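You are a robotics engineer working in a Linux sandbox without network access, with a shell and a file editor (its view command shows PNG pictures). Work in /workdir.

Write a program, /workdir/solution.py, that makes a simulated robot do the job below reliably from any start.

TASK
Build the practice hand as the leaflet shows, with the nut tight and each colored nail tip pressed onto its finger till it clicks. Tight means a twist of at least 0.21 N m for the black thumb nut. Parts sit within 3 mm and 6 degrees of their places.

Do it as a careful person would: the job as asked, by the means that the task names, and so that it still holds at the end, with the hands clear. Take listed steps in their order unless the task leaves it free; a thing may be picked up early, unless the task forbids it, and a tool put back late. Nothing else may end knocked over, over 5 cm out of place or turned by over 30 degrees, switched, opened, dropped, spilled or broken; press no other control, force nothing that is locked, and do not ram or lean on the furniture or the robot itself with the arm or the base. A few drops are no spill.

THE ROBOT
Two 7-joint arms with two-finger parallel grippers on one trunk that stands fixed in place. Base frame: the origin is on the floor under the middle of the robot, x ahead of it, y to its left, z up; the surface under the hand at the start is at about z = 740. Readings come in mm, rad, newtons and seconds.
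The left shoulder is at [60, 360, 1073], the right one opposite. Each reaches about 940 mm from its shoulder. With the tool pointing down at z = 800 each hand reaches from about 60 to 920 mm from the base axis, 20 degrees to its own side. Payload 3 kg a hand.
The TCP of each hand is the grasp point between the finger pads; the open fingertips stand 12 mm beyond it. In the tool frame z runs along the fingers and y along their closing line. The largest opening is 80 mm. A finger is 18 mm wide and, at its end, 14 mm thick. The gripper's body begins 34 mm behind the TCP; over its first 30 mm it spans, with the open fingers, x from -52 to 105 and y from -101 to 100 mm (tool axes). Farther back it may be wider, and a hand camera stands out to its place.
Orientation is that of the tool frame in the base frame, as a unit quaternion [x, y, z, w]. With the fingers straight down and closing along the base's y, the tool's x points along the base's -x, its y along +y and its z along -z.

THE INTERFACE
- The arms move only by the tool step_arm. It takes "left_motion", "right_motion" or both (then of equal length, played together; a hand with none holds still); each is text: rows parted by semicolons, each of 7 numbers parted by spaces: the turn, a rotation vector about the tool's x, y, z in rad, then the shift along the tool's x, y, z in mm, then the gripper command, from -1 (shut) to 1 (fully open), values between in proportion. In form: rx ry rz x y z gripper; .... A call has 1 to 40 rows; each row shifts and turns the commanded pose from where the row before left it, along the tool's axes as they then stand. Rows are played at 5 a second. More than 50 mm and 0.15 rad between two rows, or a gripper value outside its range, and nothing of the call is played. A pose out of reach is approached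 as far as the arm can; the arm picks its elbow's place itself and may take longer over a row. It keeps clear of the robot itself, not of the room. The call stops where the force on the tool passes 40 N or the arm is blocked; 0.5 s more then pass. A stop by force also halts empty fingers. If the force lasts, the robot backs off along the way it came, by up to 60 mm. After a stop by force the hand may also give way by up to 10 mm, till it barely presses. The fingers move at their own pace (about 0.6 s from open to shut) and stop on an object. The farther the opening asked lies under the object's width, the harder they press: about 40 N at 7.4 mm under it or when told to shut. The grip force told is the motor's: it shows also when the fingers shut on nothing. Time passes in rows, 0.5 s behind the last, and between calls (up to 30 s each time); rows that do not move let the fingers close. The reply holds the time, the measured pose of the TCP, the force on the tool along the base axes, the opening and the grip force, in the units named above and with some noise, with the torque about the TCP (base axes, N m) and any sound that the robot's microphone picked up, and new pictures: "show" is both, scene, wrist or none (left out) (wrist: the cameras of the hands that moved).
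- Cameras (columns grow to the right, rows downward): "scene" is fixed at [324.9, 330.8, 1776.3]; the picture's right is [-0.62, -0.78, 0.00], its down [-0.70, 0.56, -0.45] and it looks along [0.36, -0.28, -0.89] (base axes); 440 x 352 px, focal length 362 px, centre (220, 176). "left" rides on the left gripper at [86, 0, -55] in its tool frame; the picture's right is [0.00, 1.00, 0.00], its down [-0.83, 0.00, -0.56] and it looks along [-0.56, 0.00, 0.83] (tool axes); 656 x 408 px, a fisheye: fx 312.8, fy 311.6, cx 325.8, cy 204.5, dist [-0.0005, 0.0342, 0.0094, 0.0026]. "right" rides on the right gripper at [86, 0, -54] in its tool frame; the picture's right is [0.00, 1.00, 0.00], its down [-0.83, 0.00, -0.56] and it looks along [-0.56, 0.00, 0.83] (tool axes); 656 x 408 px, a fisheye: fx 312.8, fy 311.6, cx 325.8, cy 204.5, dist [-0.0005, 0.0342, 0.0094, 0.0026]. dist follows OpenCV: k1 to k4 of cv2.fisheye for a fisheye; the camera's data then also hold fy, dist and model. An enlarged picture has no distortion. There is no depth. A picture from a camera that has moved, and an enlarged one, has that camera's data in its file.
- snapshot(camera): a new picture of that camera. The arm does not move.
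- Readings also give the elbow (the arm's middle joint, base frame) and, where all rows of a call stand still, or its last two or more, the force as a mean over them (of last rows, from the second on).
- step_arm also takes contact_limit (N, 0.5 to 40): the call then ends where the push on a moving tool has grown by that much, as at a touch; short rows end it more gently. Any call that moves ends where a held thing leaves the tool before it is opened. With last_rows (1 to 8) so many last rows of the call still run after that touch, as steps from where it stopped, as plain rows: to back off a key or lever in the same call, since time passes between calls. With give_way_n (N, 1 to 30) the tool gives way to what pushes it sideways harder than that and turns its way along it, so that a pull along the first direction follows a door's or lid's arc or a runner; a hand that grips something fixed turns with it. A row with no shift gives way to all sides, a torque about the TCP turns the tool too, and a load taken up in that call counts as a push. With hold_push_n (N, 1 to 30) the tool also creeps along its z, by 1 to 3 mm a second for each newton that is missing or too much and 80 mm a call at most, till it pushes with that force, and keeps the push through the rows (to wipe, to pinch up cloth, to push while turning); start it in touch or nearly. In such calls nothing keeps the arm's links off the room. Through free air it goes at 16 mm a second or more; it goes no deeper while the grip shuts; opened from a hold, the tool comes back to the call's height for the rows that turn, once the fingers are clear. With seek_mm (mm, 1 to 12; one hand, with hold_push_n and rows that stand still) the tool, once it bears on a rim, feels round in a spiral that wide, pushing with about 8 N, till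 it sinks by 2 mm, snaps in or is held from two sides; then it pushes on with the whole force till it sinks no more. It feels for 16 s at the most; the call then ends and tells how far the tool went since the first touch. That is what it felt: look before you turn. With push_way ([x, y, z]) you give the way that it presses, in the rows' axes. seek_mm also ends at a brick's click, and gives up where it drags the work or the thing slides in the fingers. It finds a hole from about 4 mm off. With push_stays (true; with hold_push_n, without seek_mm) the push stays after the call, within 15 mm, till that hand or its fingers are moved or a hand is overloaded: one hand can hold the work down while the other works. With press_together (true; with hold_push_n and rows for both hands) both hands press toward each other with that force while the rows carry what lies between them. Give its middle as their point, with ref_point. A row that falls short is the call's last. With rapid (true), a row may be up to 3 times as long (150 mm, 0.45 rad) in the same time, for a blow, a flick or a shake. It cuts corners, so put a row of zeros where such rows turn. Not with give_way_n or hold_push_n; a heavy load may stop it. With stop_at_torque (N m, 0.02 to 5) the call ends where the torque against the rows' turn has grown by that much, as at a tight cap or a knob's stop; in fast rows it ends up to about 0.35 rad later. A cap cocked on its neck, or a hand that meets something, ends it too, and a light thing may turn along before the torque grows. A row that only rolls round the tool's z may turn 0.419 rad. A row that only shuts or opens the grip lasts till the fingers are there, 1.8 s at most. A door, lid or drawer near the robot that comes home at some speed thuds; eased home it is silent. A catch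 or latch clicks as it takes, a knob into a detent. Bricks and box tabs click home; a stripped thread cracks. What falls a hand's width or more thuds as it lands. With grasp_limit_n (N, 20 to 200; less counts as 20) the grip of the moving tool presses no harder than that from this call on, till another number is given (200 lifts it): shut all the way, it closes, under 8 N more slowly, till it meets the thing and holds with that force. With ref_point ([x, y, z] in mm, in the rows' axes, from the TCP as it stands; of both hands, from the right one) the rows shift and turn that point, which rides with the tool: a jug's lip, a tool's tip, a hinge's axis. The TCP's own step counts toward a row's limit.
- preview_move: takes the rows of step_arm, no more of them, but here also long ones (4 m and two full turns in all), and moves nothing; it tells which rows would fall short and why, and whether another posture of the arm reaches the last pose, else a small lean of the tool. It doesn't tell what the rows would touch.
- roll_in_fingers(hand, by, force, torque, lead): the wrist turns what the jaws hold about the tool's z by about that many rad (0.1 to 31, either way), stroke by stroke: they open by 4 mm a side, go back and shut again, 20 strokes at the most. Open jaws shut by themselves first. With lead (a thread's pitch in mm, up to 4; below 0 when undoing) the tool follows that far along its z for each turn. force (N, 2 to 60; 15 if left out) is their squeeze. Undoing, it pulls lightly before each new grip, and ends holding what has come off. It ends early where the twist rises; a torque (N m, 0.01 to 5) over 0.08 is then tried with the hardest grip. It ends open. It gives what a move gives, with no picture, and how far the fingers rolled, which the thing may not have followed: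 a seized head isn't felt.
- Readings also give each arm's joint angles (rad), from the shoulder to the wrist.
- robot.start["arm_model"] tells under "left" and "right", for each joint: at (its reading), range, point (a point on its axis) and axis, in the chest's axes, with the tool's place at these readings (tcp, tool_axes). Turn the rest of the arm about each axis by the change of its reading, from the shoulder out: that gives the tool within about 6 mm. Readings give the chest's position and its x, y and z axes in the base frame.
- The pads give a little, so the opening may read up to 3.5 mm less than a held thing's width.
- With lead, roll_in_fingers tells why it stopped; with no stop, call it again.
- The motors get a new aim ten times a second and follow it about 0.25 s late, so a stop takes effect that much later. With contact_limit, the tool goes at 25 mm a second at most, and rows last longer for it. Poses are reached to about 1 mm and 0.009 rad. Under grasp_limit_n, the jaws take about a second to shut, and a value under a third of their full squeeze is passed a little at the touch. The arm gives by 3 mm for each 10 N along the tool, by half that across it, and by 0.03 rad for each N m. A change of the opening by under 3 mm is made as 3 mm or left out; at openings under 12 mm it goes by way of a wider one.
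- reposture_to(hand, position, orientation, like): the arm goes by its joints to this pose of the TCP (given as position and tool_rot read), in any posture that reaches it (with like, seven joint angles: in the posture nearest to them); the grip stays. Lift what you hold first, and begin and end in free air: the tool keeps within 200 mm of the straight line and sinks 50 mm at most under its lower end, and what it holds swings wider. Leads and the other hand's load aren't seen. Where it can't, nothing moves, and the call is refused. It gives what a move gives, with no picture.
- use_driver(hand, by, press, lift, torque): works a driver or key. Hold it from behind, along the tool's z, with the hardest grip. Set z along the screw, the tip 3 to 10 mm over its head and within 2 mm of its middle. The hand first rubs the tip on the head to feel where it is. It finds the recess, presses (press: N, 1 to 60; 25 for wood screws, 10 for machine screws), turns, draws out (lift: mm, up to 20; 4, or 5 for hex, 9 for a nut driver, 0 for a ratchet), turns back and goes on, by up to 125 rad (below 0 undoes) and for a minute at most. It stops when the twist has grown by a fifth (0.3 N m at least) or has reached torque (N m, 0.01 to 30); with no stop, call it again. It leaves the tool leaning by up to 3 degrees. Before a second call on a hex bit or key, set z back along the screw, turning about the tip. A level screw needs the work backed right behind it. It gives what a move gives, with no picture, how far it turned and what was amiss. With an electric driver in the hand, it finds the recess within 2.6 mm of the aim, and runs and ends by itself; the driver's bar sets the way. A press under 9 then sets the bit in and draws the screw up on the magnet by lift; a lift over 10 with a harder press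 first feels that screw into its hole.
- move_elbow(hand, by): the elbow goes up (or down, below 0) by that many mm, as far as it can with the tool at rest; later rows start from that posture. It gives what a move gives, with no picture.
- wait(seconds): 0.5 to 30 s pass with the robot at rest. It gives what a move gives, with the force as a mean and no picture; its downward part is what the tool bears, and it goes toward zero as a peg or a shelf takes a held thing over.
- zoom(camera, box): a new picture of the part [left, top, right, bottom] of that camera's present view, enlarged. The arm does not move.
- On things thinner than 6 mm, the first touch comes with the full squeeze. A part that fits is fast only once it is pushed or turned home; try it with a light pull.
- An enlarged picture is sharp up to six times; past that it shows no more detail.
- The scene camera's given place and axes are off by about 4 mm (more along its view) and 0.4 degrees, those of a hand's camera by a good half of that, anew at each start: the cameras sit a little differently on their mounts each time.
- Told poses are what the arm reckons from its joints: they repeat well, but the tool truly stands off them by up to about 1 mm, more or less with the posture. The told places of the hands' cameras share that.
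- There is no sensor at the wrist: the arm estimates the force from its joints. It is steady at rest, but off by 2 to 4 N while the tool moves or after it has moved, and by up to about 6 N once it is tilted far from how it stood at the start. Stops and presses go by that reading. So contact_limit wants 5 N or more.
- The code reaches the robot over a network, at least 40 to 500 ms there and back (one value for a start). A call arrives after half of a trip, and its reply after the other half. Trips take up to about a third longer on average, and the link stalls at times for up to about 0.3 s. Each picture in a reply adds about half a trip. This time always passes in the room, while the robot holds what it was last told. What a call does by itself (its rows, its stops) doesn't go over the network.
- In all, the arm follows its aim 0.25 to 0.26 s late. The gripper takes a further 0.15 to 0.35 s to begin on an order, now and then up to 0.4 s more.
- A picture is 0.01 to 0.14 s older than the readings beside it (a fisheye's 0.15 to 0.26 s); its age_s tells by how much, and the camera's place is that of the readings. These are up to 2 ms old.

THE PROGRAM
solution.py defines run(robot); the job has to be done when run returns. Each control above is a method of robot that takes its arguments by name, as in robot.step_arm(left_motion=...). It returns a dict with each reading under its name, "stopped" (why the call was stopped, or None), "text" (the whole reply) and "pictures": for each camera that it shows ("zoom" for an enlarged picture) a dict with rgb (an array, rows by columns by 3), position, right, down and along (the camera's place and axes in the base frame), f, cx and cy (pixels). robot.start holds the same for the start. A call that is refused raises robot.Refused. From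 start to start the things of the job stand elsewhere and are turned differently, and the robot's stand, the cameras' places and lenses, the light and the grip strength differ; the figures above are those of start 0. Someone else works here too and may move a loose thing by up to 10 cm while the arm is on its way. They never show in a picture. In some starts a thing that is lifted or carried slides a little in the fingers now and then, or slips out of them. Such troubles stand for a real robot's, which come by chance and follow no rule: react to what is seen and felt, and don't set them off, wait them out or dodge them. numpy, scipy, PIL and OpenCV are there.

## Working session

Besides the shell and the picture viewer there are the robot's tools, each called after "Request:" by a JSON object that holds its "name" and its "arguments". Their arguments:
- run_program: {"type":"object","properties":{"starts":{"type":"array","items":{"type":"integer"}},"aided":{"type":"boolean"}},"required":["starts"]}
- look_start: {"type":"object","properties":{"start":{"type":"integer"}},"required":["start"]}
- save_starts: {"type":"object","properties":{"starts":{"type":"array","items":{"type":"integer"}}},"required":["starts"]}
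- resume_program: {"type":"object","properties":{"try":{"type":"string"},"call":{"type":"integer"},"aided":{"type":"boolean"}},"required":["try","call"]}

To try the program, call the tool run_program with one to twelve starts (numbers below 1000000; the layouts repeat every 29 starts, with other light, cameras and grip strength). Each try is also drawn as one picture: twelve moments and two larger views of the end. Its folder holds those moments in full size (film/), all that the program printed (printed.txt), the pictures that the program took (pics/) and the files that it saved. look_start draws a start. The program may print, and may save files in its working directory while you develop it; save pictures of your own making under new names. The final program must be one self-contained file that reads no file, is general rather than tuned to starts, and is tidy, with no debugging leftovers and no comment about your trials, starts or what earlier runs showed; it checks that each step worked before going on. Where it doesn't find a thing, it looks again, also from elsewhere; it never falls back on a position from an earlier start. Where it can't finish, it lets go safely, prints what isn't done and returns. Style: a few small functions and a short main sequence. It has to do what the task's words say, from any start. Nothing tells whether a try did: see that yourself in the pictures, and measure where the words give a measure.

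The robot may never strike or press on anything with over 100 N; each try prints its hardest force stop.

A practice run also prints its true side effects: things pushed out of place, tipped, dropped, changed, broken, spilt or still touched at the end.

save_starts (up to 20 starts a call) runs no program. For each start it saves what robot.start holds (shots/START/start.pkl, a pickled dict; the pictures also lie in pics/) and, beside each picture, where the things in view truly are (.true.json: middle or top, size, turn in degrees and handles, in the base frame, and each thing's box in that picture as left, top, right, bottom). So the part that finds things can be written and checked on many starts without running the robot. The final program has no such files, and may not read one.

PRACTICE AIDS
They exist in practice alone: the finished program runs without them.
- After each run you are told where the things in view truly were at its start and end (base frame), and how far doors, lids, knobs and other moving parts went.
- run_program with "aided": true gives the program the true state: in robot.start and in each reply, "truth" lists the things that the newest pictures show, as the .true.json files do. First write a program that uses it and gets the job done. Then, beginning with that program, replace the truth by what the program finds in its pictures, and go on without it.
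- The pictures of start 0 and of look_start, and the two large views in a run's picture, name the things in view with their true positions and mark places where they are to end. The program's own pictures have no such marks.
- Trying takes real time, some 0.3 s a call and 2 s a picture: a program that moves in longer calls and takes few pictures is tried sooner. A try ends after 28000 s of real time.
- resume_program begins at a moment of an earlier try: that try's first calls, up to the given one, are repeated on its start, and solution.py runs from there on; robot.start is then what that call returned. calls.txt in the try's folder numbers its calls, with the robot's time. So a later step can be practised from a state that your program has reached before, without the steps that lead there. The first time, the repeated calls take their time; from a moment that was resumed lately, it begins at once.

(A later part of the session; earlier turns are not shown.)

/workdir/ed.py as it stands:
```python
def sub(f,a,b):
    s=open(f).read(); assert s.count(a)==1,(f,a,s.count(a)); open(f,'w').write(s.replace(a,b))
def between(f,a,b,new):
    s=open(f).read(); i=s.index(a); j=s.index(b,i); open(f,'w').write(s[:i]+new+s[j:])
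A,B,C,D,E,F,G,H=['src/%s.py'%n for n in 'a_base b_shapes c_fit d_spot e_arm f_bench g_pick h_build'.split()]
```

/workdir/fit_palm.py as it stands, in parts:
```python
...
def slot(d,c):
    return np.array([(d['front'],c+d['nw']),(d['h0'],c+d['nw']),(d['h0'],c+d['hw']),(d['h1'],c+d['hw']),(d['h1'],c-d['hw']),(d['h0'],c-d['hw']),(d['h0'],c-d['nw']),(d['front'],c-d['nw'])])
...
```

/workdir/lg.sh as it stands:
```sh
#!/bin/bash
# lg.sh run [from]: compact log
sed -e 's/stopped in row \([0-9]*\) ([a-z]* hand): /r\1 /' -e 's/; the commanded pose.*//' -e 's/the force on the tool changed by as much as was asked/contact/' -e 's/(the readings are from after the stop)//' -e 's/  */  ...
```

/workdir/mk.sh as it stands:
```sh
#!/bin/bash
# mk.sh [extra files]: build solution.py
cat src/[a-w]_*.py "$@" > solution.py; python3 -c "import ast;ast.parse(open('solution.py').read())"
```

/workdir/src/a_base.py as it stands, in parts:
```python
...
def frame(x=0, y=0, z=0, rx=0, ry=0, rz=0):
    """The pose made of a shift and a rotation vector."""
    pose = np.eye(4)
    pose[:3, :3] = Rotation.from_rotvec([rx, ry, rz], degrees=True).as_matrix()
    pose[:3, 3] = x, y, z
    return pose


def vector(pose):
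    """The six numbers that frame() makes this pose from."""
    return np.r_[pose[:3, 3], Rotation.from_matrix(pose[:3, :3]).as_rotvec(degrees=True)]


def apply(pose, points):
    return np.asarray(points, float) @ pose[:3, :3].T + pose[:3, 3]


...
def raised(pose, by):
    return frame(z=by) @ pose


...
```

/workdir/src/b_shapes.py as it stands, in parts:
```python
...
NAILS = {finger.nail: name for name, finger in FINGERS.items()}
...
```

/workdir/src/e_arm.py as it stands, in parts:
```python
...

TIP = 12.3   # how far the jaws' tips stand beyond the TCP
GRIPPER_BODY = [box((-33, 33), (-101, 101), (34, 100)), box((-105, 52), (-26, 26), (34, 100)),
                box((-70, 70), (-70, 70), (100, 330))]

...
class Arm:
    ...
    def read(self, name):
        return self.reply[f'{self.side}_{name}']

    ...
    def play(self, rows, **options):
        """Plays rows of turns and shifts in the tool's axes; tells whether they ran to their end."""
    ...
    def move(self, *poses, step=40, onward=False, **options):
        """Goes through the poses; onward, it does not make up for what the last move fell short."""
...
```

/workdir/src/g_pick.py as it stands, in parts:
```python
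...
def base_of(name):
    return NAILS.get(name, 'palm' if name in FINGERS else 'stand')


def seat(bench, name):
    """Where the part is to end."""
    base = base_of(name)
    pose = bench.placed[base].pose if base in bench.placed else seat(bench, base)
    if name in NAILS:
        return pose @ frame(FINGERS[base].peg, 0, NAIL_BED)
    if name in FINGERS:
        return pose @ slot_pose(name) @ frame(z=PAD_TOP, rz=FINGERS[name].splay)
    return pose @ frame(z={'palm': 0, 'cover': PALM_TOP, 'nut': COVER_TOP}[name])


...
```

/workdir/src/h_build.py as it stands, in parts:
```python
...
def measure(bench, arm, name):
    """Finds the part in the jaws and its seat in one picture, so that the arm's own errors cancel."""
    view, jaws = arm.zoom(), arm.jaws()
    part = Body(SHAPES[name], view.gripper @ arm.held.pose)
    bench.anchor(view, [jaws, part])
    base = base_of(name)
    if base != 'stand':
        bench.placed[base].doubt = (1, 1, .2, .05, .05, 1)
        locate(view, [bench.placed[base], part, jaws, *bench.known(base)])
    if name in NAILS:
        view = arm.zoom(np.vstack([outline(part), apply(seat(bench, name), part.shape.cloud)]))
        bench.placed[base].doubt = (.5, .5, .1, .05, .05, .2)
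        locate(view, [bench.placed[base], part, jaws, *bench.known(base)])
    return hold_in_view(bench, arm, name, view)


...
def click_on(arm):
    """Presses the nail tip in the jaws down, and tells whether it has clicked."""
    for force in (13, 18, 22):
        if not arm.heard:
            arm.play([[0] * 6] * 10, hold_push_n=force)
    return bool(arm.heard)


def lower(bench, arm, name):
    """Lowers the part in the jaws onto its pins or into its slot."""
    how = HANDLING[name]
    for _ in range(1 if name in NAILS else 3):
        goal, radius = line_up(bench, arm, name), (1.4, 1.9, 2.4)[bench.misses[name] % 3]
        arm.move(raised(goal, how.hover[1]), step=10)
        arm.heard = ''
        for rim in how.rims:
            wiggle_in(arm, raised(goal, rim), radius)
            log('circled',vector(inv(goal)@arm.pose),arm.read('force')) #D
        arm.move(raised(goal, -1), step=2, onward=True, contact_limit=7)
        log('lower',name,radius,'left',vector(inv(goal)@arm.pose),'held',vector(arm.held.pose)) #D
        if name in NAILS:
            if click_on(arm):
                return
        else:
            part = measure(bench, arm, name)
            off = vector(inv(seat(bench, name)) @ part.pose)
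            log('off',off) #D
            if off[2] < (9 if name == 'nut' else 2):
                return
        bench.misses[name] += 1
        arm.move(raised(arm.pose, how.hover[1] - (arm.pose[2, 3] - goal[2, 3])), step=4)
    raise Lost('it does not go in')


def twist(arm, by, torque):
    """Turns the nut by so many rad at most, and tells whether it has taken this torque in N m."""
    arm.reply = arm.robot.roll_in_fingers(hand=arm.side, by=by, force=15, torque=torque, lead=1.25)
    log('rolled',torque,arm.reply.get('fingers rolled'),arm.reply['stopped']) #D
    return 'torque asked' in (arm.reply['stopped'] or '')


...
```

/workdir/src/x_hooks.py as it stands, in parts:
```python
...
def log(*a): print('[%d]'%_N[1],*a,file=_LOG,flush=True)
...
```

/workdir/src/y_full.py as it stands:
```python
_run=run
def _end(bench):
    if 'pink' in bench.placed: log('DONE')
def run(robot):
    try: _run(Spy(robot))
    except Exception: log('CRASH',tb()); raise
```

```bash
cd /workdir && python3 - <<'EOF'
from ed import *
sub(G,'''def seat(bench, name):
    """Where the part is to end."""
    base = base_of(name)
    pose = bench.placed[base].pose if base in bench.placed else seat(bench, base)
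''','''def seat(bench, name, ideal=False):
    """Where the part is to end: on its base as that sits, or ideally with all in the middle of its play."""
    base = base_of(name)
    pose = bench.placed[base].pose if base == 'stand' or base in bench.placed and not ideal else seat(bench, base, ideal)
''')
sub(H,'''    """Lowers the part in the jaws onto its pins or into its slot."""''','''    """Lowers the part in the jaws onto its pins or into its slot, and tells how it sits there."""''')
between(H,'''        if name in NAILS:
            if click_on(arm):''','''        bench.misses[name] += 1''','''        clicked = name in NAILS and click_on(arm)
        part = measure(bench, arm, name)
        off = vector(inv(seat(bench, name)) @ part.pose)
        log('off',off) #D
        if clicked or name not in NAILS and off[2] < (9 if name == 'nut' else 2):
            return part
''')
sub(H,'''def twist(arm''','''def true_up(bench, arm, name, part):
    """Swings a seated finger or nail tip, and its base with it, to the middle of their play."""
    base = bench.placed[base_of(name)]
    for _ in range(2):
        now, wanted = (apply(inv(base.pose) @ pose, part.shape.middle)[:2] @ (1, 1j)
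                       for pose in (part.pose, seat(bench, name, ideal=True)))
        log('TRUE',name,'lateral %.1f'%(np.angle(wanted / now) * abs(now)),'base',vector(inv(seat(bench,base_of(name),True))@base.pose),arm.read('force')) #D
        if abs(np.angle(wanted / now) * now) < 1:
            return
        swing = base.pose @ frame(rz=np.angle(wanted / now, deg=True)) @ inv(base.pose)
        arm.move(raised(arm.pose, GIVE * max(0, arm.read('force')[2])))
        log('  eased',arm.read('force')) #D
        arm.move(swing @ arm.pose, step=1, contact_limit=6)
        base.pose = swing @ base.pose
        part = measure(bench, arm, name)
    log('TRUE end',name,vector(inv(seat(bench,name,True))@part.pose),arm.read('force')) #D


def twist(arm''')
sub(H,'''    lower(bench, arm, name)
    loose''','''    part = lower(bench, arm, name)
    if base_of(name) != 'stand':
        with suppress(Lost):
            true_up(bench, arm, name, part)
    loose''')
sub(E,'''TIP = 12.3   # how far the jaws' tips stand beyond the TCP
''','''TIP = 12.3   # how far the jaws' tips stand beyond the TCP
GIVE = .3    # how far the arm gives along the tool for each newton
''')
EOF
sed -n '/^def lower/,/^def twist/p' src/h_build.py; ./mk.sh src/x_hooks.py src/y_full.py
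```

```text
def lower(bench, arm, name):
    """Lowers the part in the jaws onto its pins or into its slot, and tells how it sits there."""
    how = HANDLING[name]
    for _ in range(1 if name in NAILS else 3):
        goal, radius = line_up(bench, arm, name), (1.4, 1.9, 2.4)[bench.misses[name] % 3]
        arm.move(raised(goal, how.hover[1]), step=10)
        arm.heard = ''
        for rim in how.rims:
            wiggle_in(arm, raised(goal, rim), radius)
            log('circled',vector(inv(goal)@arm.pose),arm.read('force')) #D
        arm.move(raised(goal, -1), step=2, onward=True, contact_limit=7)
        log('lower',name,radius,'left',vector(inv(goal)@arm.pose),'held',vector(arm.held.pose)) #D
        clicked = name in NAILS and click_on(arm)
        part = measure(bench, arm, name)
        off = vector(inv(seat(bench, name)) @ part.pose)
        log('off',off) #D
        if clicked or name not in NAILS and off[2] < (9 if name == 'nut' else 2):
            return part
        bench.misses[name] += 1
        arm.move(raised(arm.pose, how.hover[1] - (arm.pose[2, 3] - goal[2, 3])), step=4)
    raise Lost('it does not go in')


def true_up(bench, arm, name, part):
    """Swings a seated finger or nail tip, and its base with it, to the middle of their play."""
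    base = bench.placed[base_of(name)]
    for _ in range(2):
        now, wanted = (apply(inv(base.pose) @ pose, part.shape.middle)[:2] @ (1, 1j)
                       for pose in (part.pose, seat(bench, name, ideal=True)))
        log('TRUE',name,'lateral %.1f'%(np.angle(wanted / now) * abs(now)),'base',vector(inv(seat(bench,base_of(name),True))@base.pose),arm.read('force')) #D
        if abs(np.angle(wanted / now) * now) < 1:
            return
        swing = base.pose @ frame(rz=np.angle(wanted / now, deg=True)) @ inv(base.pose)
        arm.move(raised(arm.pose, GIVE * max(0, arm.read('force')[2])))
        log('  eased',arm.read('force')) #D
        arm.move(swing @ arm.pose, step=1, contact_limit=6)
        base.pose = swing @ base.pose
        part = measure(bench, arm, name)
    log('TRUE end',name,vector(inv(seat(bench,name,True))@part.pose),arm.read('force')) #D


def twist(arm, by, torque):
```

Request:
{"name": "run_program", "arguments": {"starts": [22,62,63,64,43,48,20,24], "aided": true}}

```text
start 22: the program ran to its end; ended at 1027 s after 370 calls; force stops 0; side effects: none; picture: runs/036_start22/film.png
truly, at the start (base frame, mm): practice hand palm middle [614.0, 251.0, 749.0], turned -160.0 degrees; practice hand cover middle [572.0, 391.0, 746.0], turned 75.0 degrees; practice thumb middle [844.0, -177.0, 749.0], turned -3.0 degrees; practice index finger middle [614.0, -288.0, 749.0], turned 148.0 degrees; practice middle finger middle [756.0, -125.0, 749.0], turned -135.0 degrees; practice ring finger middle [623.0, -83.0, 749.0], turned 46.0 degrees; practice little finger middle [623.0, -174.0, 749.0], turned 101.0 degrees; black thumb nut middle [695.0, 447.0, 748.0], turned 82.0 degrees; teal nail tip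 middle [783.0, 284.0, 762.0], turned -94.0 degrees; red nail tip middle [792.0, 419.0, 762.0], turned -94.0 degrees; pink nail tip middle [786.0, 329.0, 762.0], turned -94.0 degrees; purple nail tip middle [780.0, 239.0, 762.0], turned -94.0 degrees; orange nail tip middle [789.0, 374.0, 762.0], turned -94.0 degrees; nail tip holder middle [788.0, 329.0, 751.0], turned -94.0 degrees
truly, at the end (base frame, mm): practice hand palm middle [695.0, 60.0, 771.0], turned -90.0 degrees; practice hand cover middle [694.0, 59.0, 786.0], turned -90.0 degrees; practice thumb middle [673.0, 116.0, 775.0], turned -148.0 degrees; practice index finger middle [623.0, 102.0, 775.0], turned -112.0 degrees; practice middle finger middle [616.0, 73.0, 775.0], turned -96.0 degrees; practice ring finger middle [619.0, 44.0, 775.0], turned -80.0 degrees; practice little finger middle [629.0, 17.0, 775.0], turned -64.0 degrees; black thumb nut middle [691.0, 60.0, 801.0], turned 30.0 degrees; teal nail tip middle [656.0, 148.0, 782.0], turned -147.0 degrees; red nail tip middle [582.0, 116.0, 782.0], turned -112.0 degrees; pink nail tip middle [569.0, 79.0, 782.0], turned -97.0 degrees; purple nail tip middle [576.0, 37.0, 782.0], turned -81.0 degrees; orange nail tip middle [594.0, 3.0, 782.0], turned -65.0 degrees
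cover: it has been moved; looking for it again
The hand is built.

start 62: the program ran to its end; ended at 1087 s after 451 calls; force stops 0; side effects: none; picture: runs/036_start62/film.png
truly, at the start (base frame, mm): practice hand palm middle [627.0, 140.0, 749.0], turned -122.0 degrees; practice hand cover middle [609.0, 302.0, 746.0], turned -154.0 degrees; practice thumb middle [636.0, -228.0, 749.0], turned 166.0 degrees; practice index finger middle [807.0, -131.0, 749.0], turned 35.0 degrees; practice middle finger middle [552.0, -275.0, 749.0], turned 12.0 degrees; practice ring finger middle [794.0, -407.0, 749.0], turned 170.0 degrees; practice little finger middle [515.0, -404.0, 749.0], turned -109.0 degrees; black thumb nut middle [686.0, 440.0, 748.0], turned 108.0 degrees; teal nail tip middle [804.0, 180.0, 762.0], turned -101.0 degrees; red nail tip middle [830.0, 313.0, 762.0], turned -101.0 degrees; pink nail tip middle [813.0, 224.0, 762.0], turned -101.0 degrees; purple nail tip middle [796.0, 136.0, 762.0], turned -101.0 degrees; orange nail tip middle [822.0, 268.0, 762.0], turned -101.0 degrees; nail tip holder middle [815.0, 224.0, 751.0], turned -101.0 degrees
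truly, at the end (base frame, mm): practice hand palm middle [695.0, -40.0, 771.0], turned -90.0 degrees; practice hand cover middle [695.0, -40.0, 786.0], turned -90.0 degrees; practice thumb middle [672.0, 17.0, 775.0], turned -148.0 degrees; practice index finger middle [623.0, 3.0, 775.0], turned -113.0 degrees; practice middle finger middle [616.0, -27.0, 775.0], turned -96.0 degrees; practice ring finger middle [619.0, -56.0, 775.0], turned -80.0 degrees; practice little finger middle [630.0, -83.0, 775.0], turned -63.0 degrees; black thumb nut middle [691.0, -40.0, 801.0], turned 49.0 degrees; teal nail tip middle [655.0, 49.0, 782.0], turned -147.0 degrees; red nail tip middle [582.0, 18.0, 782.0], turned -112.0 degrees; pink nail tip middle [569.0, -22.0, 782.0], turned -96.0 degrees; purple nail tip middle [575.0, -62.0, 782.0], turned -81.0 degrees; orange nail tip middle [595.0, -97.0, 782.0], turned -64.0 degrees
palm: it does not go in; looking for it again
The hand is built.

start 63: the program ran to its end; ended at 935 s after 383 calls; force stops 0; side effects: none; picture: runs/036_start63/film.png
truly, at the start (base frame, mm): practice hand palm middle [611.0, 450.0, 749.0], turned -86.0 degrees; practice hand cover middle [557.0, 304.0, 746.0], turned -53.0 degrees; practice thumb middle [762.0, -287.0, 749.0], turned -4.0 degrees; practice index finger middle [435.0, -386.0, 749.0], turned 62.0 degrees; practice middle finger middle [620.0, -292.0, 749.0], turned -5.0 degrees; practice ring finger middle [739.0, -181.0, 749.0], turned 135.0 degrees; practice little finger middle [677.0, -528.0, 749.0], turned -25.0 degrees; black thumb nut middle [483.0, 182.0, 748.0], turned 15.0 degrees; teal nail tip middle [790.0, 167.0, 762.0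], turned -89.0 degrees; red nail tip middle [788.0, 302.0, 762.0], turned -89.0 degrees; pink nail tip middle [789.0, 212.0, 762.0], turned -89.0 degrees; purple nail tip middle [790.0, 122.0, 762.0], turned -89.0 degrees; orange nail tip middle [789.0, 257.0, 762.0], turned -89.0 degrees; nail tip holder middle [791.0, 212.0, 751.0], turned -89.0 degrees
truly, at the end (base frame, mm): practice hand palm middle [694.0, -40.0, 771.0], turned -90.0 degrees; practice hand cover middle [695.0, -41.0, 786.0], turned -90.0 degrees; practice thumb middle [673.0, 17.0, 775.0], turned -149.0 degrees; practice index finger middle [622.0, 3.0, 775.0], turned -112.0 degrees; practice middle finger middle [615.0, -27.0, 775.0], turned -97.0 degrees; practice ring finger middle [619.0, -56.0, 775.0], turned -80.0 degrees; practice little finger middle [629.0, -83.0, 775.0], turned -63.0 degrees; black thumb nut middle [691.0, -40.0, 801.0], turned -41.0 degrees; teal nail tip middle [656.0, 50.0, 782.0], turned -148.0 degrees; red nail tip middle [581.0, 17.0, 782.0], turned -113.0 degrees; pink nail tip middle [569.0, -21.0, 782.0], turned -97.0 degrees; purple nail tip middle [575.0, -63.0, 782.0], turned -81.0 degrees; orange nail tip middle [595.0, -98.0, 782.0], turned -63.0 degrees
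orange: it does not go in; looking for it again
The hand is built.

start 64: the program ran to its end; ended at 946 s after 392 calls; force stops 1, the hardest at 40 N; side effects: none; picture: runs/036_start64/film.png
truly, at the start (base frame, mm): practice hand palm middle [847.0, 301.0, 749.0], turned -90.0 degrees; practice hand cover middle [620.0, 372.0, 746.0], turned -56.0 degrees; practice thumb middle [798.0, 111.0, 749.0], turned 46.0 degrees; practice index finger middle [473.0, -44.0, 749.0], turned -62.0 degrees; practice middle finger middle [554.0, -340.0, 749.0], turned 143.0 degrees; practice ring finger middle [588.0, -206.0, 749.0], turned -124.0 degrees; practice little finger middle [786.0, -133.0, 749.0], turned 76.0 degrees; black thumb nut middle [749.0, 438.0, 748.0], turned 171.0 degrees; teal nail tip middle [736.0, 234.0, 762.0], turned -97.0 degrees; red nail tip middle [753.0, 368.0, 762.0], turned -97.0 degrees; pink nail tip middle [741.0, 278.0, 762.0], turned -97.0 degrees; purple nail tip middle [730.0, 189.0, 762.0], turned -97.0 degrees; orange nail tip middle [747.0, 323.0, 762.0], turned -97.0 degrees; nail tip holder middle [743.0, 278.0, 751.0], turned -97.0 degrees
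truly, at the end (base frame, mm): practice hand palm middle [695.0, 10.0, 771.0], turned -90.0 degrees; practice hand cover middle [694.0, 9.0, 786.0], turned -90.0 degrees; practice thumb middle [673.0, 67.0, 775.0], turned -147.0 degrees; practice index finger middle [623.0, 53.0, 775.0], turned -112.0 degrees; practice middle finger middle [615.0, 24.0, 775.0], turned -96.0 degrees; practice ring finger middle [619.0, -5.0, 775.0], turned -80.0 degrees; practice little finger middle [629.0, -33.0, 775.0], turned -62.0 degrees; black thumb nut middle [691.0, 10.0, 801.0], turned 123.0 degrees; teal nail tip middle [655.0, 99.0, 782.0], turned -148.0 degrees; red nail tip middle [582.0, 68.0, 782.0], turned -113.0 degrees; pink nail tip middle [568.0, 28.0, 782.0], turned -97.0 degrees; purple nail tip middle [575.0, -12.0, 782.0], turned -80.0 degrees; orange nail tip middle [595.0, -48.0, 782.0], turned -63.0 degrees
The hand is built.

start 43: the program ran to its end; ended at 1697 s after 760 calls; force stops 0; side effects: none; picture: runs/036_start43/film.png
truly, at the start (base frame, mm): practice hand palm middle [607.0, 259.0, 749.0], turned 14.0 degrees; practice hand cover middle [438.0, 384.0, 746.0], turned 132.0 degrees; practice thumb middle [473.0, -66.0, 749.0], turned 177.0 degrees; practice index finger middle [661.0, -283.0, 749.0], turned -173.0 degrees; practice middle finger middle [647.0, -105.0, 749.0], turned -65.0 degrees; practice ring finger middle [571.0, -396.0, 749.0], turned 153.0 degrees; practice little finger middle [799.0, -179.0, 749.0], turned 29.0 degrees; black thumb nut middle [806.0, 158.0, 748.0], turned 168.0 degrees; teal nail tip middle [734.0, 291.0, 762.0], turned -99.0 degrees; red nail tip middle [756.0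, 424.0, 762.0], turned -99.0 degrees; pink nail tip middle [741.0, 335.0, 762.0], turned -99.0 degrees; purple nail tip middle [727.0, 247.0, 762.0], turned -99.0 degrees; orange nail tip middle [748.0, 380.0, 762.0], turned -99.0 degrees; nail tip holder middle [743.0, 335.0, 751.0], turned -99.0 degrees
truly, at the end (base frame, mm): practice hand palm middle [695.0, 60.0, 771.0], turned -90.0 degrees; practice hand cover middle [695.0, 59.0, 786.0], turned -90.0 degrees; practice thumb middle [673.0, 116.0, 775.0], turned -147.0 degrees; practice index finger middle [623.0, 103.0, 775.0], turned -113.0 degrees; practice middle finger middle [616.0, 74.0, 775.0], turned -97.0 degrees; practice ring finger middle [620.0, 44.0, 775.0], turned -80.0 degrees; practice little finger middle [630.0, 17.0, 775.0], turned -64.0 degrees; black thumb nut middle [691.0, 60.0, 801.0], turned 111.0 degrees; teal nail tip middle [655.0, 148.0, 782.0], turned -147.0 degrees; red nail tip middle [582.0, 118.0, 782.0], turned -112.0 degrees; pink nail tip middle [570.0, 79.0, 782.0], turned -98.0 degrees; purple nail tip middle [576.0, 37.0, 782.0], turned -81.0 degrees; orange nail tip middle [595.0, 3.0, 782.0], turned -64.0 degrees
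ring: it slipped out of the jaws; looking for it again
red: it slipped out of the jaws; looking for it again
orange: it slipped out of the jaws; looking for it again
orange: it slipped out of the jaws; looking for it again
purple: it slipped out of the jaws; looking for it again
purple: it slipped out of the jaws; looking for it again
purple: it slipped out of the jaws; looking for it again
purple: the jaws did not get it; looking for it again
purple: the jaws did not get it; looking for it again
The hand is built.

start 48: the program ran to its end; ended at 848 s after 344 calls; force stops 0; side effects: none; picture: runs/036_start48/film.png
truly, at the start (base frame, mm): practice hand palm middle [471.0, 89.0, 749.0], turned -131.0 degrees; practice hand cover middle [794.0, 457.0, 746.0], turned 167.0 degrees; practice thumb middle [792.0, -291.0, 749.0], turned -28.0 degrees; practice index finger middle [724.0, -475.0, 749.0], turned -128.0 degrees; practice middle finger middle [461.0, -392.0, 749.0], turned 14.0 degrees; practice ring finger middle [632.0, -192.0, 749.0], turned 134.0 degrees; practice little finger middle [622.0, -290.0, 749.0], turned -149.0 degrees; black thumb nut middle [605.0, 301.0, 748.0], turned 112.0 degrees; teal nail tip middle [761.0, 160.0, 762.0], turned -94.0 degrees; red nail tip middle [769.0, 295.0, 762.0], turned -94.0 degrees; pink nail tip middle [764.0, 205.0, 762.0], turned -94.0 degrees; purple nail tip middle [758.0, 115.0, 762.0], turned -94.0 degrees; orange nail tip middle [766.0, 250.0, 762.0], turned -94.0 degrees
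truly, at the end (base frame, mm): practice hand palm middle [695.0, -40.0, 771.0], turned -89.0 degrees; practice hand cover middle [695.0, -41.0, 786.0], turned -90.0 degrees; practice thumb middle [673.0, 16.0, 775.0], turned -147.0 degrees; practice index finger middle [623.0, 2.0, 775.0], turned -112.0 degrees; practice middle finger middle [616.0, -27.0, 775.0], turned -96.0 degrees; practice ring finger middle [619.0, -56.0, 775.0], turned -81.0 degrees; practice little finger middle [630.0, -83.0, 775.0], turned -63.0 degrees; black thumb nut middle [691.0, -40.0, 801.0], turned 59.0 degrees; teal nail tip middle [656.0, 48.0, 782.0], turned -147.0 degrees; red nail tip middle [582.0, 17.0, 782.0], turned -112.0 degrees; pink nail tip middle [569.0, -21.0, 782.0], turned -97.0 degrees; purple nail tip middle [576.0, -62.0, 782.0], turned -81.0 degrees; orange nail tip middle [595.0, -97.0, 782.0], turned -65.0 degrees
The hand is built.

start 20: the program ran to its end; ended at 990 s after 395 calls; force stops 0; side effects: none; picture: runs/036_start20/film.png
truly, at the start (base frame, mm): practice hand palm middle [706.0, 263.0, 749.0], turned -123.0 degrees; practice hand cover middle [853.0, 480.0, 746.0], turned -124.0 degrees; practice thumb middle [805.0, -164.0, 749.0], turned 120.0 degrees; practice index finger middle [634.0, -423.0, 749.0], turned -66.0 degrees; practice middle finger middle [890.0, -392.0, 749.0], turned -176.0 degrees; practice ring finger middle [630.0, -315.0, 749.0], turned -107.0 degrees; practice little finger middle [716.0, -228.0, 749.0], turned -85.0 degrees; black thumb nut middle [605.0, 493.0, 748.0], turned 53.0 degrees; teal nail tip middle [849.0, 233.0, 762.0], turned -82.0 degrees; red nail tip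 middle [829.0, 366.0, 762.0], turned -82.0 degrees; pink nail tip middle [842.0, 277.0, 762.0], turned -82.0 degrees; purple nail tip middle [855.0, 188.0, 762.0], turned -82.0 degrees; orange nail tip middle [836.0, 322.0, 762.0], turned -82.0 degrees; nail tip holder middle [844.0, 277.0, 751.0], turned -82.0 degrees
truly, at the end (base frame, mm): practice hand palm middle [745.0, 10.0, 771.0], turned -90.0 degrees; practice hand cover middle [745.0, 9.0, 786.0], turned -90.0 degrees; practice thumb middle [723.0, 66.0, 775.0], turned -148.0 degrees; practice index finger middle [673.0, 53.0, 775.0], turned -112.0 degrees; practice middle finger middle [666.0, 24.0, 775.0], turned -97.0 degrees; practice ring finger middle [670.0, -6.0, 775.0], turned -81.0 degrees; practice little finger middle [679.0, -32.0, 775.0], turned -64.0 degrees; black thumb nut middle [741.0, 10.0, 801.0], turned 12.0 degrees; teal nail tip middle [707.0, 98.0, 782.0], turned -147.0 degrees; red nail tip middle [632.0, 67.0, 782.0], turned -113.0 degrees; pink nail tip middle [620.0, 29.0, 782.0], turned -97.0 degrees; purple nail tip middle [626.0, -12.0, 782.0], turned -81.0 degrees; orange nail tip middle [645.0, -46.0, 782.0], turned -65.0 degrees
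The hand is built.

start 24: the program ran to its end; ended at 999 s after 371 calls; force stops 0; side effects: none; picture: runs/036_start24/film.png
truly, at the start (base frame, mm): practice hand palm middle [566.0, 250.0, 749.0], turned 86.0 degrees; practice hand cover middle [528.0, 420.0, 746.0], turned 170.0 degrees; practice thumb middle [826.0, -17.0, 749.0], turned -50.0 degrees; practice index finger middle [620.0, -304.0, 749.0], turned -153.0 degrees; practice middle finger middle [728.0, -232.0, 749.0], turned -156.0 degrees; practice ring finger middle [494.0, -104.0, 749.0], turned -126.0 degrees; practice little finger middle [659.0, -80.0, 749.0], turned 103.0 degrees; black thumb nut middle [630.0, 495.0, 748.0], turned -43.0 degrees; teal nail tip middle [786.0, 326.0, 762.0], turned -79.0 degrees; red nail tip middle [760.0, 458.0, 762.0], turned -79.0 degrees; pink nail tip middle [778.0, 370.0, 762.0], turned -79.0 degrees; purple nail tip middle [795.0, 281.0, 762.0], turned -79.0 degrees; orange nail tip middle [769.0, 414.0, 762.0], turned -79.0 degrees; nail tip holder middle [779.0, 370.0, 751.0], turned -79.0 degrees
truly, at the end (base frame, mm): practice hand palm middle [695.0, 60.0, 771.0], turned -90.0 degrees; practice hand cover middle [694.0, 59.0, 786.0], turned -90.0 degrees; practice thumb middle [672.0, 117.0, 775.0], turned -148.0 degrees; practice index finger middle [623.0, 103.0, 775.0], turned -113.0 degrees; practice middle finger middle [616.0, 74.0, 775.0], turned -96.0 degrees; practice ring finger middle [620.0, 45.0, 775.0], turned -80.0 degrees; practice little finger middle [630.0, 17.0, 775.0], turned -63.0 degrees; black thumb nut middle [691.0, 60.0, 801.0], turned -91.0 degrees; teal nail tip middle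 [656.0, 149.0, 782.0], turned -148.0 degrees; red nail tip middle [582.0, 118.0, 782.0], turned -112.0 degrees; pink nail tip middle [569.0, 79.0, 782.0], turned -97.0 degrees; purple nail tip middle [576.0, 37.0, 782.0], turned -80.0 degrees; orange nail tip middle [595.0, 3.0, 782.0], turned -65.0 degrees
The hand is built.
```

```bash
cd /workdir; cat > ends036.txt <<'EOF'
22 695 60 -90|694 59 -90|673 116 -148|623 102 -112|616 73 -96|619 44 -80|629 17 -64|691 60 30|656 148 -147|582 116 -112|569 79 -97|576 37 -81|594 3 -65
62 695 -40 -90|695 -40 -90|672 17 -148|623 3 -113|616 -27 -96|619 -56 -80|630 -83 -63|691 -40 49|655 49 -147|582 18 -112|569 -22 -96|575 -62 -81|595 -97 -64
63 694 -40 -90|695 -41 -90|673 17 -149|622 3 -112|615 -27 -97|619 -56 -80|629 -83 -63|691 -40 -41|656 50 -148|581 17 -113|569 -21 -97|575 -63 -81|595 -98 -63
64 695 10 -90|694 9 -90|673 67 -147|623 53 -112|615 24 -96|619 -5 -80|629 -33 -62|691 10 123|655 99 -148|582 68 -113|568 28 -97|575 -12 -80|595 -48 -63
43 695 60 -90|695 59 -90|673 116 -147|623 103 -113|616 74 -97|620 44 -80|630 17 -64|691 60 111|655 148 -147|582 118 -112|570 79 -98|576 37 -81|595 3 -64
48 695 -40 -89|695 -41 -90|673 16 -147|623 2 -112|616 -27 -96|619 -56 -81|630 -83 -63|691 -40 59|656 48 -147|582 17 -112|569 -21 -97|576 -62 -81|595 -97 -65
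20 745 10 -90|745 9 -90|723 66 -148|673 53 -112|666 24 -97|670 -6 -81|679 -32 -64|741 10 12|707 98 -147|632 67 -113|620 29 -97|626 -12 -81|645 -46 -65
24 695 60 -90|694 59 -90|672 117 -148|623 103 -113|616 74 -96|620 45 -80|630 17 -63|691 60 -91|656 149 -148|582 118 -112|569 79 -97|576 37 -80|595 3 -65
EOF
python3 meas.py ends036.txt; for r in 22 63 43; do ./lg.sh 036_start$r | grep -E 'TRUE|eased|OFF' | cut -c1-170; done
```

```text
   palm model [  4.   0. -90.] mean [  3.88   0.   -89.88] median [  4.   0. -90.]
  cover model [  4.   0. -90.] mean [  3.62  -0.88 -90.  ] median [  4.  -1. -90.]
  thumb model [ -18.89   57.89 -148.  ] mean [ -18.25   56.5  -147.75] median [ -18.    56.5 -148. ]
  index model [ -69.45   43.37 -112.  ] mean [ -68.12   42.75 -112.38] median [ -68.   43. -112.]
 middle model [-76.46  13.73 -96.  ] mean [-75.25  13.5  -96.38] median [-75.   13.5 -96. ]
   ring model [-72.86 -15.86 -80.  ] mean [-71.62 -15.75 -80.25] median [-72. -16. -80.]
 little model [-62.69 -43.55 -63.  ] mean [-61.5  -42.88 -63.25] median [-61.5 -43.  -63. ]
    nut model [  0.   0. -90.] mean [ 0.   0.  31.5] median [ 0.   0.  39.5]
   teal model [ -35.19   89.71 -148.  ] mean [ -35.25   88.62 -147.38] median [ -35.    88.5 -147. ]
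    red model [-109.86   57.3  -112.  ] mean [-109.12   57.38 -112.38] median [-109.    57.5 -112. ]
   pink model [-122.65   18.56  -96.  ] mean [-121.88   18.75  -97.  ] median [-122.   19.  -97.]
 purple model [-115.8   -22.81  -80.  ] mean [-115.38  -22.5   -80.75] median [-115.   -22.5  -81. ]
 orange model [-96.85 -57.41 -63.  ] mean [-96.12 -57.12 -64.25] median [-96.  -57.  -64.5]
offset from place in the stand frame (mm / deg)
         palm      cover      thumb      index     middle       ring     little       teal        red       pink     purple     orange
22   0.0/+0.0   1.4/+0.0   2.1/+0.0   2.0/+0.0   1.6/+0.0   0.9/+0.0   0.9/-1.0   1.7/+1.0   1.6/+0.0   0.8/-1.0   0.8/-1.0   0.4/-2.0
62   0.0/+0.0   0.0/+0.0   0.9/+0.0   1.5/-1.0   1.6/+0.0   0.9/+0.0   1.8/+0.0   1.1/+1.0   1.1/+0.0   0.9/+0.0   0.8/-1.0   0.9/-1.0
63   1.0/+0.0   1.0/+0.0   1.3/-1.0   0.6/+0.0   0.9/-1.0   0.9/+0.0   0.9/+0.0   0.3/+0.0   0.3/-1.0   0.8/-1.0   0.3/-1.0   1.0/+0.0
64   0.0/+0.0   1.4/+0.0   1.3/+1.0   1.5/+0.0   0.5/+0.0   1.2/+0.0   0.9/+1.0   1.1/+0.0   1.1/-1.0   0.7/-1.0   0.8/+0.0   1.0/+0.0
43   0.0/+0.0   1.0/+0.0   2.1/+1.0   1.5/-1.0   1.5/-1.0   1.9/+0.0   1.8/-1.0   1.9/+1.0   1.1/+0.0   1.7/-2.0   0.8/-1.0   0.9/-1.0
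48   0.0/+1.0   1.0/+0.0   2.1/+1.0   2.0/+0.0   1.6/+0.0   0.9/-1.0   1.8/+0.0   1.7/+1.0   0.9/+0.0   0.8/-1.0   1.1/-1.0   0.9/-2.0
20   0.0/+0.0   1.0/+0.0   2.1/+0.0   1.5/+0.0   1.5/-1.0   1.9/-1.0   1.7/-1.0   2.1/+1.0   0.9/-1.0   1.7/-1.0   1.1/-1.0   1.6/-2.0
24   0.0/+0.0   1.4/+0.0   0.9/+0.0   1.5/-1.0   1.5/+0.0   2.0/+0.0   1.8/+0.0   0.7/+0.0   1.1/+0.0   0.8/-1.0   0.8/+0.0   0.9/-2.0
offset from place on its base
22              1.4/+0.0   2.1/-0.0   2.0/+0.0   1.6/-0.0   0.9/-0.0   0.9/-1.0   0.7/+1.0   0.6/-0.0   1.4/-1.0   0.1/-1.0   1.0/-1.0
62              0.0/+0.0   0.9/-0.0   1.5/-1.0   1.6/-0.0   0.9/-0.0   1.8/+0.0   0.7/+1.0   0.9/+1.0   0.8/-0.0   1.4/-1.0   0.8/-1.0
63              1.4/+0.0   2.1/-1.0   1.5/+0.0   1.6/-1.0   1.9/-0.0   1.8/+0.0   1.6/+1.0   0.6/-1.0   0.4/-0.0   1.1/-1.0   1.2/+0.0
64              1.4/+0.0   1.3/+1.0   1.5/+0.0   0.5/-0.0   1.2/-0.0   0.9/+1.0   1.2/-1.0   1.2/-1.0   1.2/-1.0   1.1/+0.0   0.6/-1.0
43              1.0/+0.0   2.1/+1.0   1.5/-1.0   1.5/-1.0   1.9/-0.0   1.8/-1.0   1.2/+0.0   0.9/+1.0   0.6/-1.0   1.1/-1.0   1.0/+0.0
48              1.0/-1.0   2.4/+0.0   2.2/-1.0   1.8/-1.0   1.3/-2.0   1.9/-1.0   0.5/+0.0   1.2/-0.0   1.4/-1.0   0.2/+0.0   0.8/-2.0
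20              1.0/+0.0   2.1/-0.0   1.5/+0.0   1.5/-1.0   1.9/-1.0   1.7/-1.0   0.3/+1.0   0.6/-1.0   0.6/-0.0   1.0/+0.0   0.8/-1.0
24              1.4/+0.0   0.9/-0.0   1.5/-1.0   1.5/-0.0   2.0/-0.0   1.8/+0.0   0.3/+0.0   0.9/+1.0   0.8/-1.0   1.5/+0.0   0.8/-2.0
[54] palm OFF [ 0.21 -0.5 0.26 0.06 -0.01 0.28] sup 0.95
[71] TRUE index lateral -0.7 base [ 0.52 -0.48 0.36 0.05 0.01 0.09] [-0.4, 1.1, 0.5]
[75] index OFF [ 0.51 -0.16 0.63 0.39 -0.49 0.19] sup 0.88
[93] TRUE thumb lateral 0.2 base [-0.13 0.06 0.25 0.04 -0.01 0.04] [-0.1, 0.5, 1.1]
[97] thumb OFF [-0.19 0.35 -0.96 0.35 0.47 -0.12] sup 0.92
[114] TRUE little lateral -0.3 base [ 0.28 0.35 0.33 0.05 -0.02 0.27] [0.0, 0.8, 3.0]
[118] little OFF [ 0.48 -0.43 0.36 -0.29 -0.55 -0.29] sup 0.83
[137] TRUE ring lateral -0.0 base [-0.6 0.15 0.18 0.05 -0.02 0.3 ] [-2.7, 1.8, 4.4]
[141] ring OFF [ 0.26 -0.25 -0.5 0.03 0.13 -0.19] sup 0.94
[161] TRUE middle lateral -0.3 base [-0.12 -0.7 0.19 0.05 -0.02 -0.09] [0.1, 1.1, 2.2]
[165] middle OFF [ 0.42 0.67 0.59 0.03 -0.44 0.21] sup 0.93
[201] cover OFF [-0.11 -0.18 0.35 -0.02 -1.16 -0.22] sup 0.86
[226] nut OFF [-0.79 -0.18 -0.8 -0.22 0.8 -0.84] sup 0.77
[247] TRUE red lateral -0.9 base [-1.06 -0.58 0.8 0.44 -0.47 0.21] [-5.1, 0.5, 15.4]
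[251] red OFF [ 0.36 0.24 0.71 0.1 0.96 -0.54] sup 0.98
[273] TRUE teal lateral 1.8 base [ 1.46 0.37 -0.64 0.37 0.5 -1.41] [-5.6, 3.8, 16.8]
[274] eased [-1.2, 2.2, 7.0]
[277] TRUE teal lateral -0.0 base [ 1.4 0.16 -0.67 0.38 0.49 -0.2 ] [-1.3, 2.8, 7.0]
[281] teal OFF [-1.43 -0.41 0.64 -0.41 0.74 1.58] sup 0.95
[302] TRUE orange lateral -2.2 base [-0.46 -1.31 0.63 -0.25 -0.59 0.83] [-4.2, 1.3, 12.5]
[303] eased [-1.3, 0.1, 5.9]
[306] TRUE orange lateral 0.2 base [-0.29 -1.01 0.68 -0.24 -0.59 -1.04] [-2.1, -1.7, 6.5]
[310] orange OFF [-0.16 0.37 0.29 -0.07 1.25 -0.51] sup 1.00
[332] TRUE purple lateral -2.0 base [-0.26 -0.83 0.07 0.07 0.09 0.75] [-4.1, 1.2, 17.7]
[333] eased [0.1, -1.4, 7.6]
[336] TRUE purple lateral -0.7 base [ 0.05 -0.81 0.09 0.07 0.09 -0.41] [-0.8, -2.0, 8.1]
[340] purple OFF [-0.47 0. 0. 0.07 0.49 -0.46] sup 0.98
[361] TRUE pink lateral -1.4 base [-0.87 -0.77 0.27 0.07 -0.45 0.53] [-8.2, 4.5, 18.1]
[362] eased [-5.1, 0.6, 6.0]
[365] TRUE pink lateral -0.4 base [-0.72 -0.51 0.24 0.08 -0.45 0.02] [-4.1, -1.0, 5.8]
[369] pink OFF [ 0.4 0.57 1. -0.2 0.86 -1.28] sup 1.00
[39] palm OFF [-0.14 -0.43 0.31 0.11 -0.14 -0.37] sup 1.00
[58] TRUE index lateral 0.0 base [ 0.5 -0. 0.41 0.1 -0.12 -0.36] [1.3, -0.5, 2.7]
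[62] index OFF [ 0.17 -0.34 0.28 0.15 -0.3 0.7 ] sup 0.88
[80] TRUE thumb lateral 0.8 base [ 0.2 0.11 0.24 0.08 -0.11 -1.07] [-0.9, -0.9, 3.6]
[84] thumb OFF [-0.37 0.05 -0.78 0.09 0.04 1.07] sup 0.97
[102] TRUE little lateral 0.4 base [ 0.14 -0.01 0.37 0.08 -0.12 -0.16] [1.2, 0.2, -0.4]
[106] little OFF [ 0.65 -0.08 0.99 -0.38 -0.64 -0.55] sup 0.91
[124] TRUE ring lateral 0.2 base [-0.52 -0.19 0.17 0.08 -0.12 0.12] [-0.5, 0.1, 5.2]
[128] ring OFF [ 0.14 0.41 -0.19 0. 0.35 -0.03] sup 0.95
[147] TRUE middle lateral -0.9 base [-0.57 -0.31 0.29 0.08 -0.11 0.18] [0.0, -0.8, 2.4]
[151] middle OFF [ 0.48 0.12 0.47 0.31 -0.25 -0.16] sup 0.85
[176] cover OFF [-0.06 -0.49 0.41 -0.06 -1.17 -0.13] sup 0.85
[201] nut OFF [-0.94 -0.16 -0.52 -0.09 0.44 -0.57] sup 0.85
[223] TRUE red lateral -1.0 base [-1.23 -0.66 0.49 0.28 -0.39 0.24] [-9.7, 6.5, 17.4]
[224] eased [-7.5, 4.2, 7.6]
[227] TRUE red lateral -0.6 base [-0.72 -0.67 0.46 0.28 -0.38 -0.11] [-8.5, 3.3, 7.9]
[231] red OFF [ 0.14 0.58 0.33 -0.14 0.81 -0.67] sup 1.00
[252] TRUE teal lateral 2.0 base [ 0.83 0.11 -0.47 0.22 0.04 -1.32] [-6.3, 2.7, 13.1]
[253] eased [-1.9, 1.1, 6.5]
[256] TRUE teal lateral 0.5 base [ 0.9 0.45 -0.48 0.22 0.04 0.08] [-0.7, 2.0, 7.1]
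[260] teal OFF [-1.7 -0.1 0.61 0.19 0.78 -1.68] sup 0.90
[316] TRUE orange lateral 1.1 base [-2.17 0.1 0.94 -0.36 -0.79 -1.23] [-3.6, 0.4, 12.4]
[317] eased [-2.9, 0.0, 6.2]
[320] TRUE orange lateral 1.2 base [-1.94 0.51 0.92 -0.36 -0.78 -0.55] [-3.2, 0.4, 7.1]
[321] eased [-2.1, -0.6, 3.4]
[324] TRUE end orange [-1.68 -0.14 0.12 -0.5 0.08 0.26] [-3.4, 0.9, 3.6]
[328] orange OFF [ 1.54 -0.3 0.57 0.24 1.55 -0.13] sup 1.00
[349] TRUE purple lateral -0.8 base [-0.35 -0.03 -0.05 0.06 0.22 0.54] [-7.9, 2.5, 13.4]
[353] purple OFF [-0.38 0.39 0.1 -0.23 0.31 -1.41] sup 0.99
[374] TRUE pink lateral -1.7 base [-0.9 -0.51 0.18 0.4 -0.35 0.76] [-6.6, 2.4, 12.8]
[375] eased [-3.6, 0.9, 6.4]
[378] TRUE pink lateral -0.4 base [-0.88 -0.35 0.1 0.4 -0.34 -0.01] [-1.3, -0.1, 4.1]
[382] pink OFF [ 0.23 0.82 0.72 -0.02 0.72 -0.84] sup 1.00
[68] palm OFF [ 0.15 -0.02 0.41 -0.03 -0.04 -0.24] sup 0.96
[87] TRUE index lateral 0.7 base [ 0.26 -0.34 0.18 -0.03 -0.03 -0.5 ] [-0.7, -0.1, 6.6]
[91] index OFF [0.22 0.46 0.14 0.17 0.27 0.18] sup 0.89
[108] TRUE thumb lateral 1.2 base [ 0.34 -0.17 0.27 -0.02 -0. -0.6 ] [0.9, -0.6, 5.0]
[109] eased [0.7, -1.3, 5.2]
[111] TRUE thumb lateral -0.6 base [ 0.14 -0.13 0.27 -0.02 0. -0.02] [2.4, -0.1, 3.3]
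[115] thumb OFF [-0.41 -0.33 -0.5 -0.2 0.15 1.2 ] sup 1.00
[133] TRUE little lateral -0.6 base [ 0.13 -0.09 0.19 -0. 0.01 0.41] [-0.9, 0.2, 5.0]
[137] little OFF [ 0.98 -0.26 1.12 -0.43 -0.95 0.01] sup 0.98
[214] TRUE ring lateral -0.6 base [ 0.07 0.37 0.29 -0. 0.01 0.65] [-1.1, 0.5, 1.8]
[218] ring OFF [ 0.01 -0.21 -0.22 0.2 0.29 -0.23] sup 0.96
[237] TRUE middle lateral -0.4 base [ 0.36 -0.2 0.36 -0.01 0.01 0.34] [0.2, 0.5, 2.6]
[241] middle OFF [ 0.34 0.66 -0. -0.03 0.07 0.26] sup 0.87
[267] cover OFF [ 0.34 -0.27 0.38 -0.12 -1.24 -0.36] sup 0.82
[293] nut OFF [-0.98 0.01 -0.7 -0.27 0.52 0.51] sup 0.84
[340] TRUE red lateral 0.9 base [-0.04 -0.2 0.33 0.15 0.23 -0.89] [-9.7, 2.7, 17.6]
[344] red OFF [-0.64 0.26 0.11 0.09 1.15 0.27] sup 0.98
[364] TRUE teal lateral -0.8 base [-0.33 -0.16 -0.28 -0.21 0.13 1.21] [-4.2, 2.5, 12.7]
[368] teal OFF [-0.2 0.32 0.86 0.68 1.36 0.33] sup 0.94
[450] TRUE orange lateral -2.3 base [-0.32 -1.07 1.25 -0.43 -0.93 1.2 ] [-3.1, 1.5, 11.6]
[451] eased [0.0, -0.4, 4.5]
[454] TRUE orange lateral -0.5 base [-0.46 -0.91 1.23 -0.42 -0.94 -0.34] [0.6, -0.6, 5.1]
[458] orange OFF [ 0.52 0.26 0.52 -0.03 1.66 -0.59] sup 1.00
[722] TRUE purple lateral -2.2 base [-0.48 -0.34 0.39 0.2 0.25 1.46] [-4.2, -1.0, 11.1]
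[723] eased [-2.3, -0.4, 4.9]
[726] TRUE purple lateral -0.4 base [-0.31 -0.56 0.35 0.2 0.25 -0.01] [-1.7, -2.3, 4.5]
[730] purple OFF [ 0.47 0.32 -0.28 -0.55 0.47 -0.91] sup 0.95
[751] TRUE pink lateral -2.4 base [-0.37 -0.65 0.15 -0.04 0.07 1.37] [-7.3, 3.6, 17.3]
[752] eased [-2.1, 0.8, 6.3]
[755] TRUE pink lateral 0.3 base [-0.56 -0.31 0.13 -0.04 0.07 -0.39] [-3.0, 0.0, 7.2]
[759] pink OFF [ 0.01 0.65 1.13 -0.11 1.06 -1.1 ] sup 1.00
```

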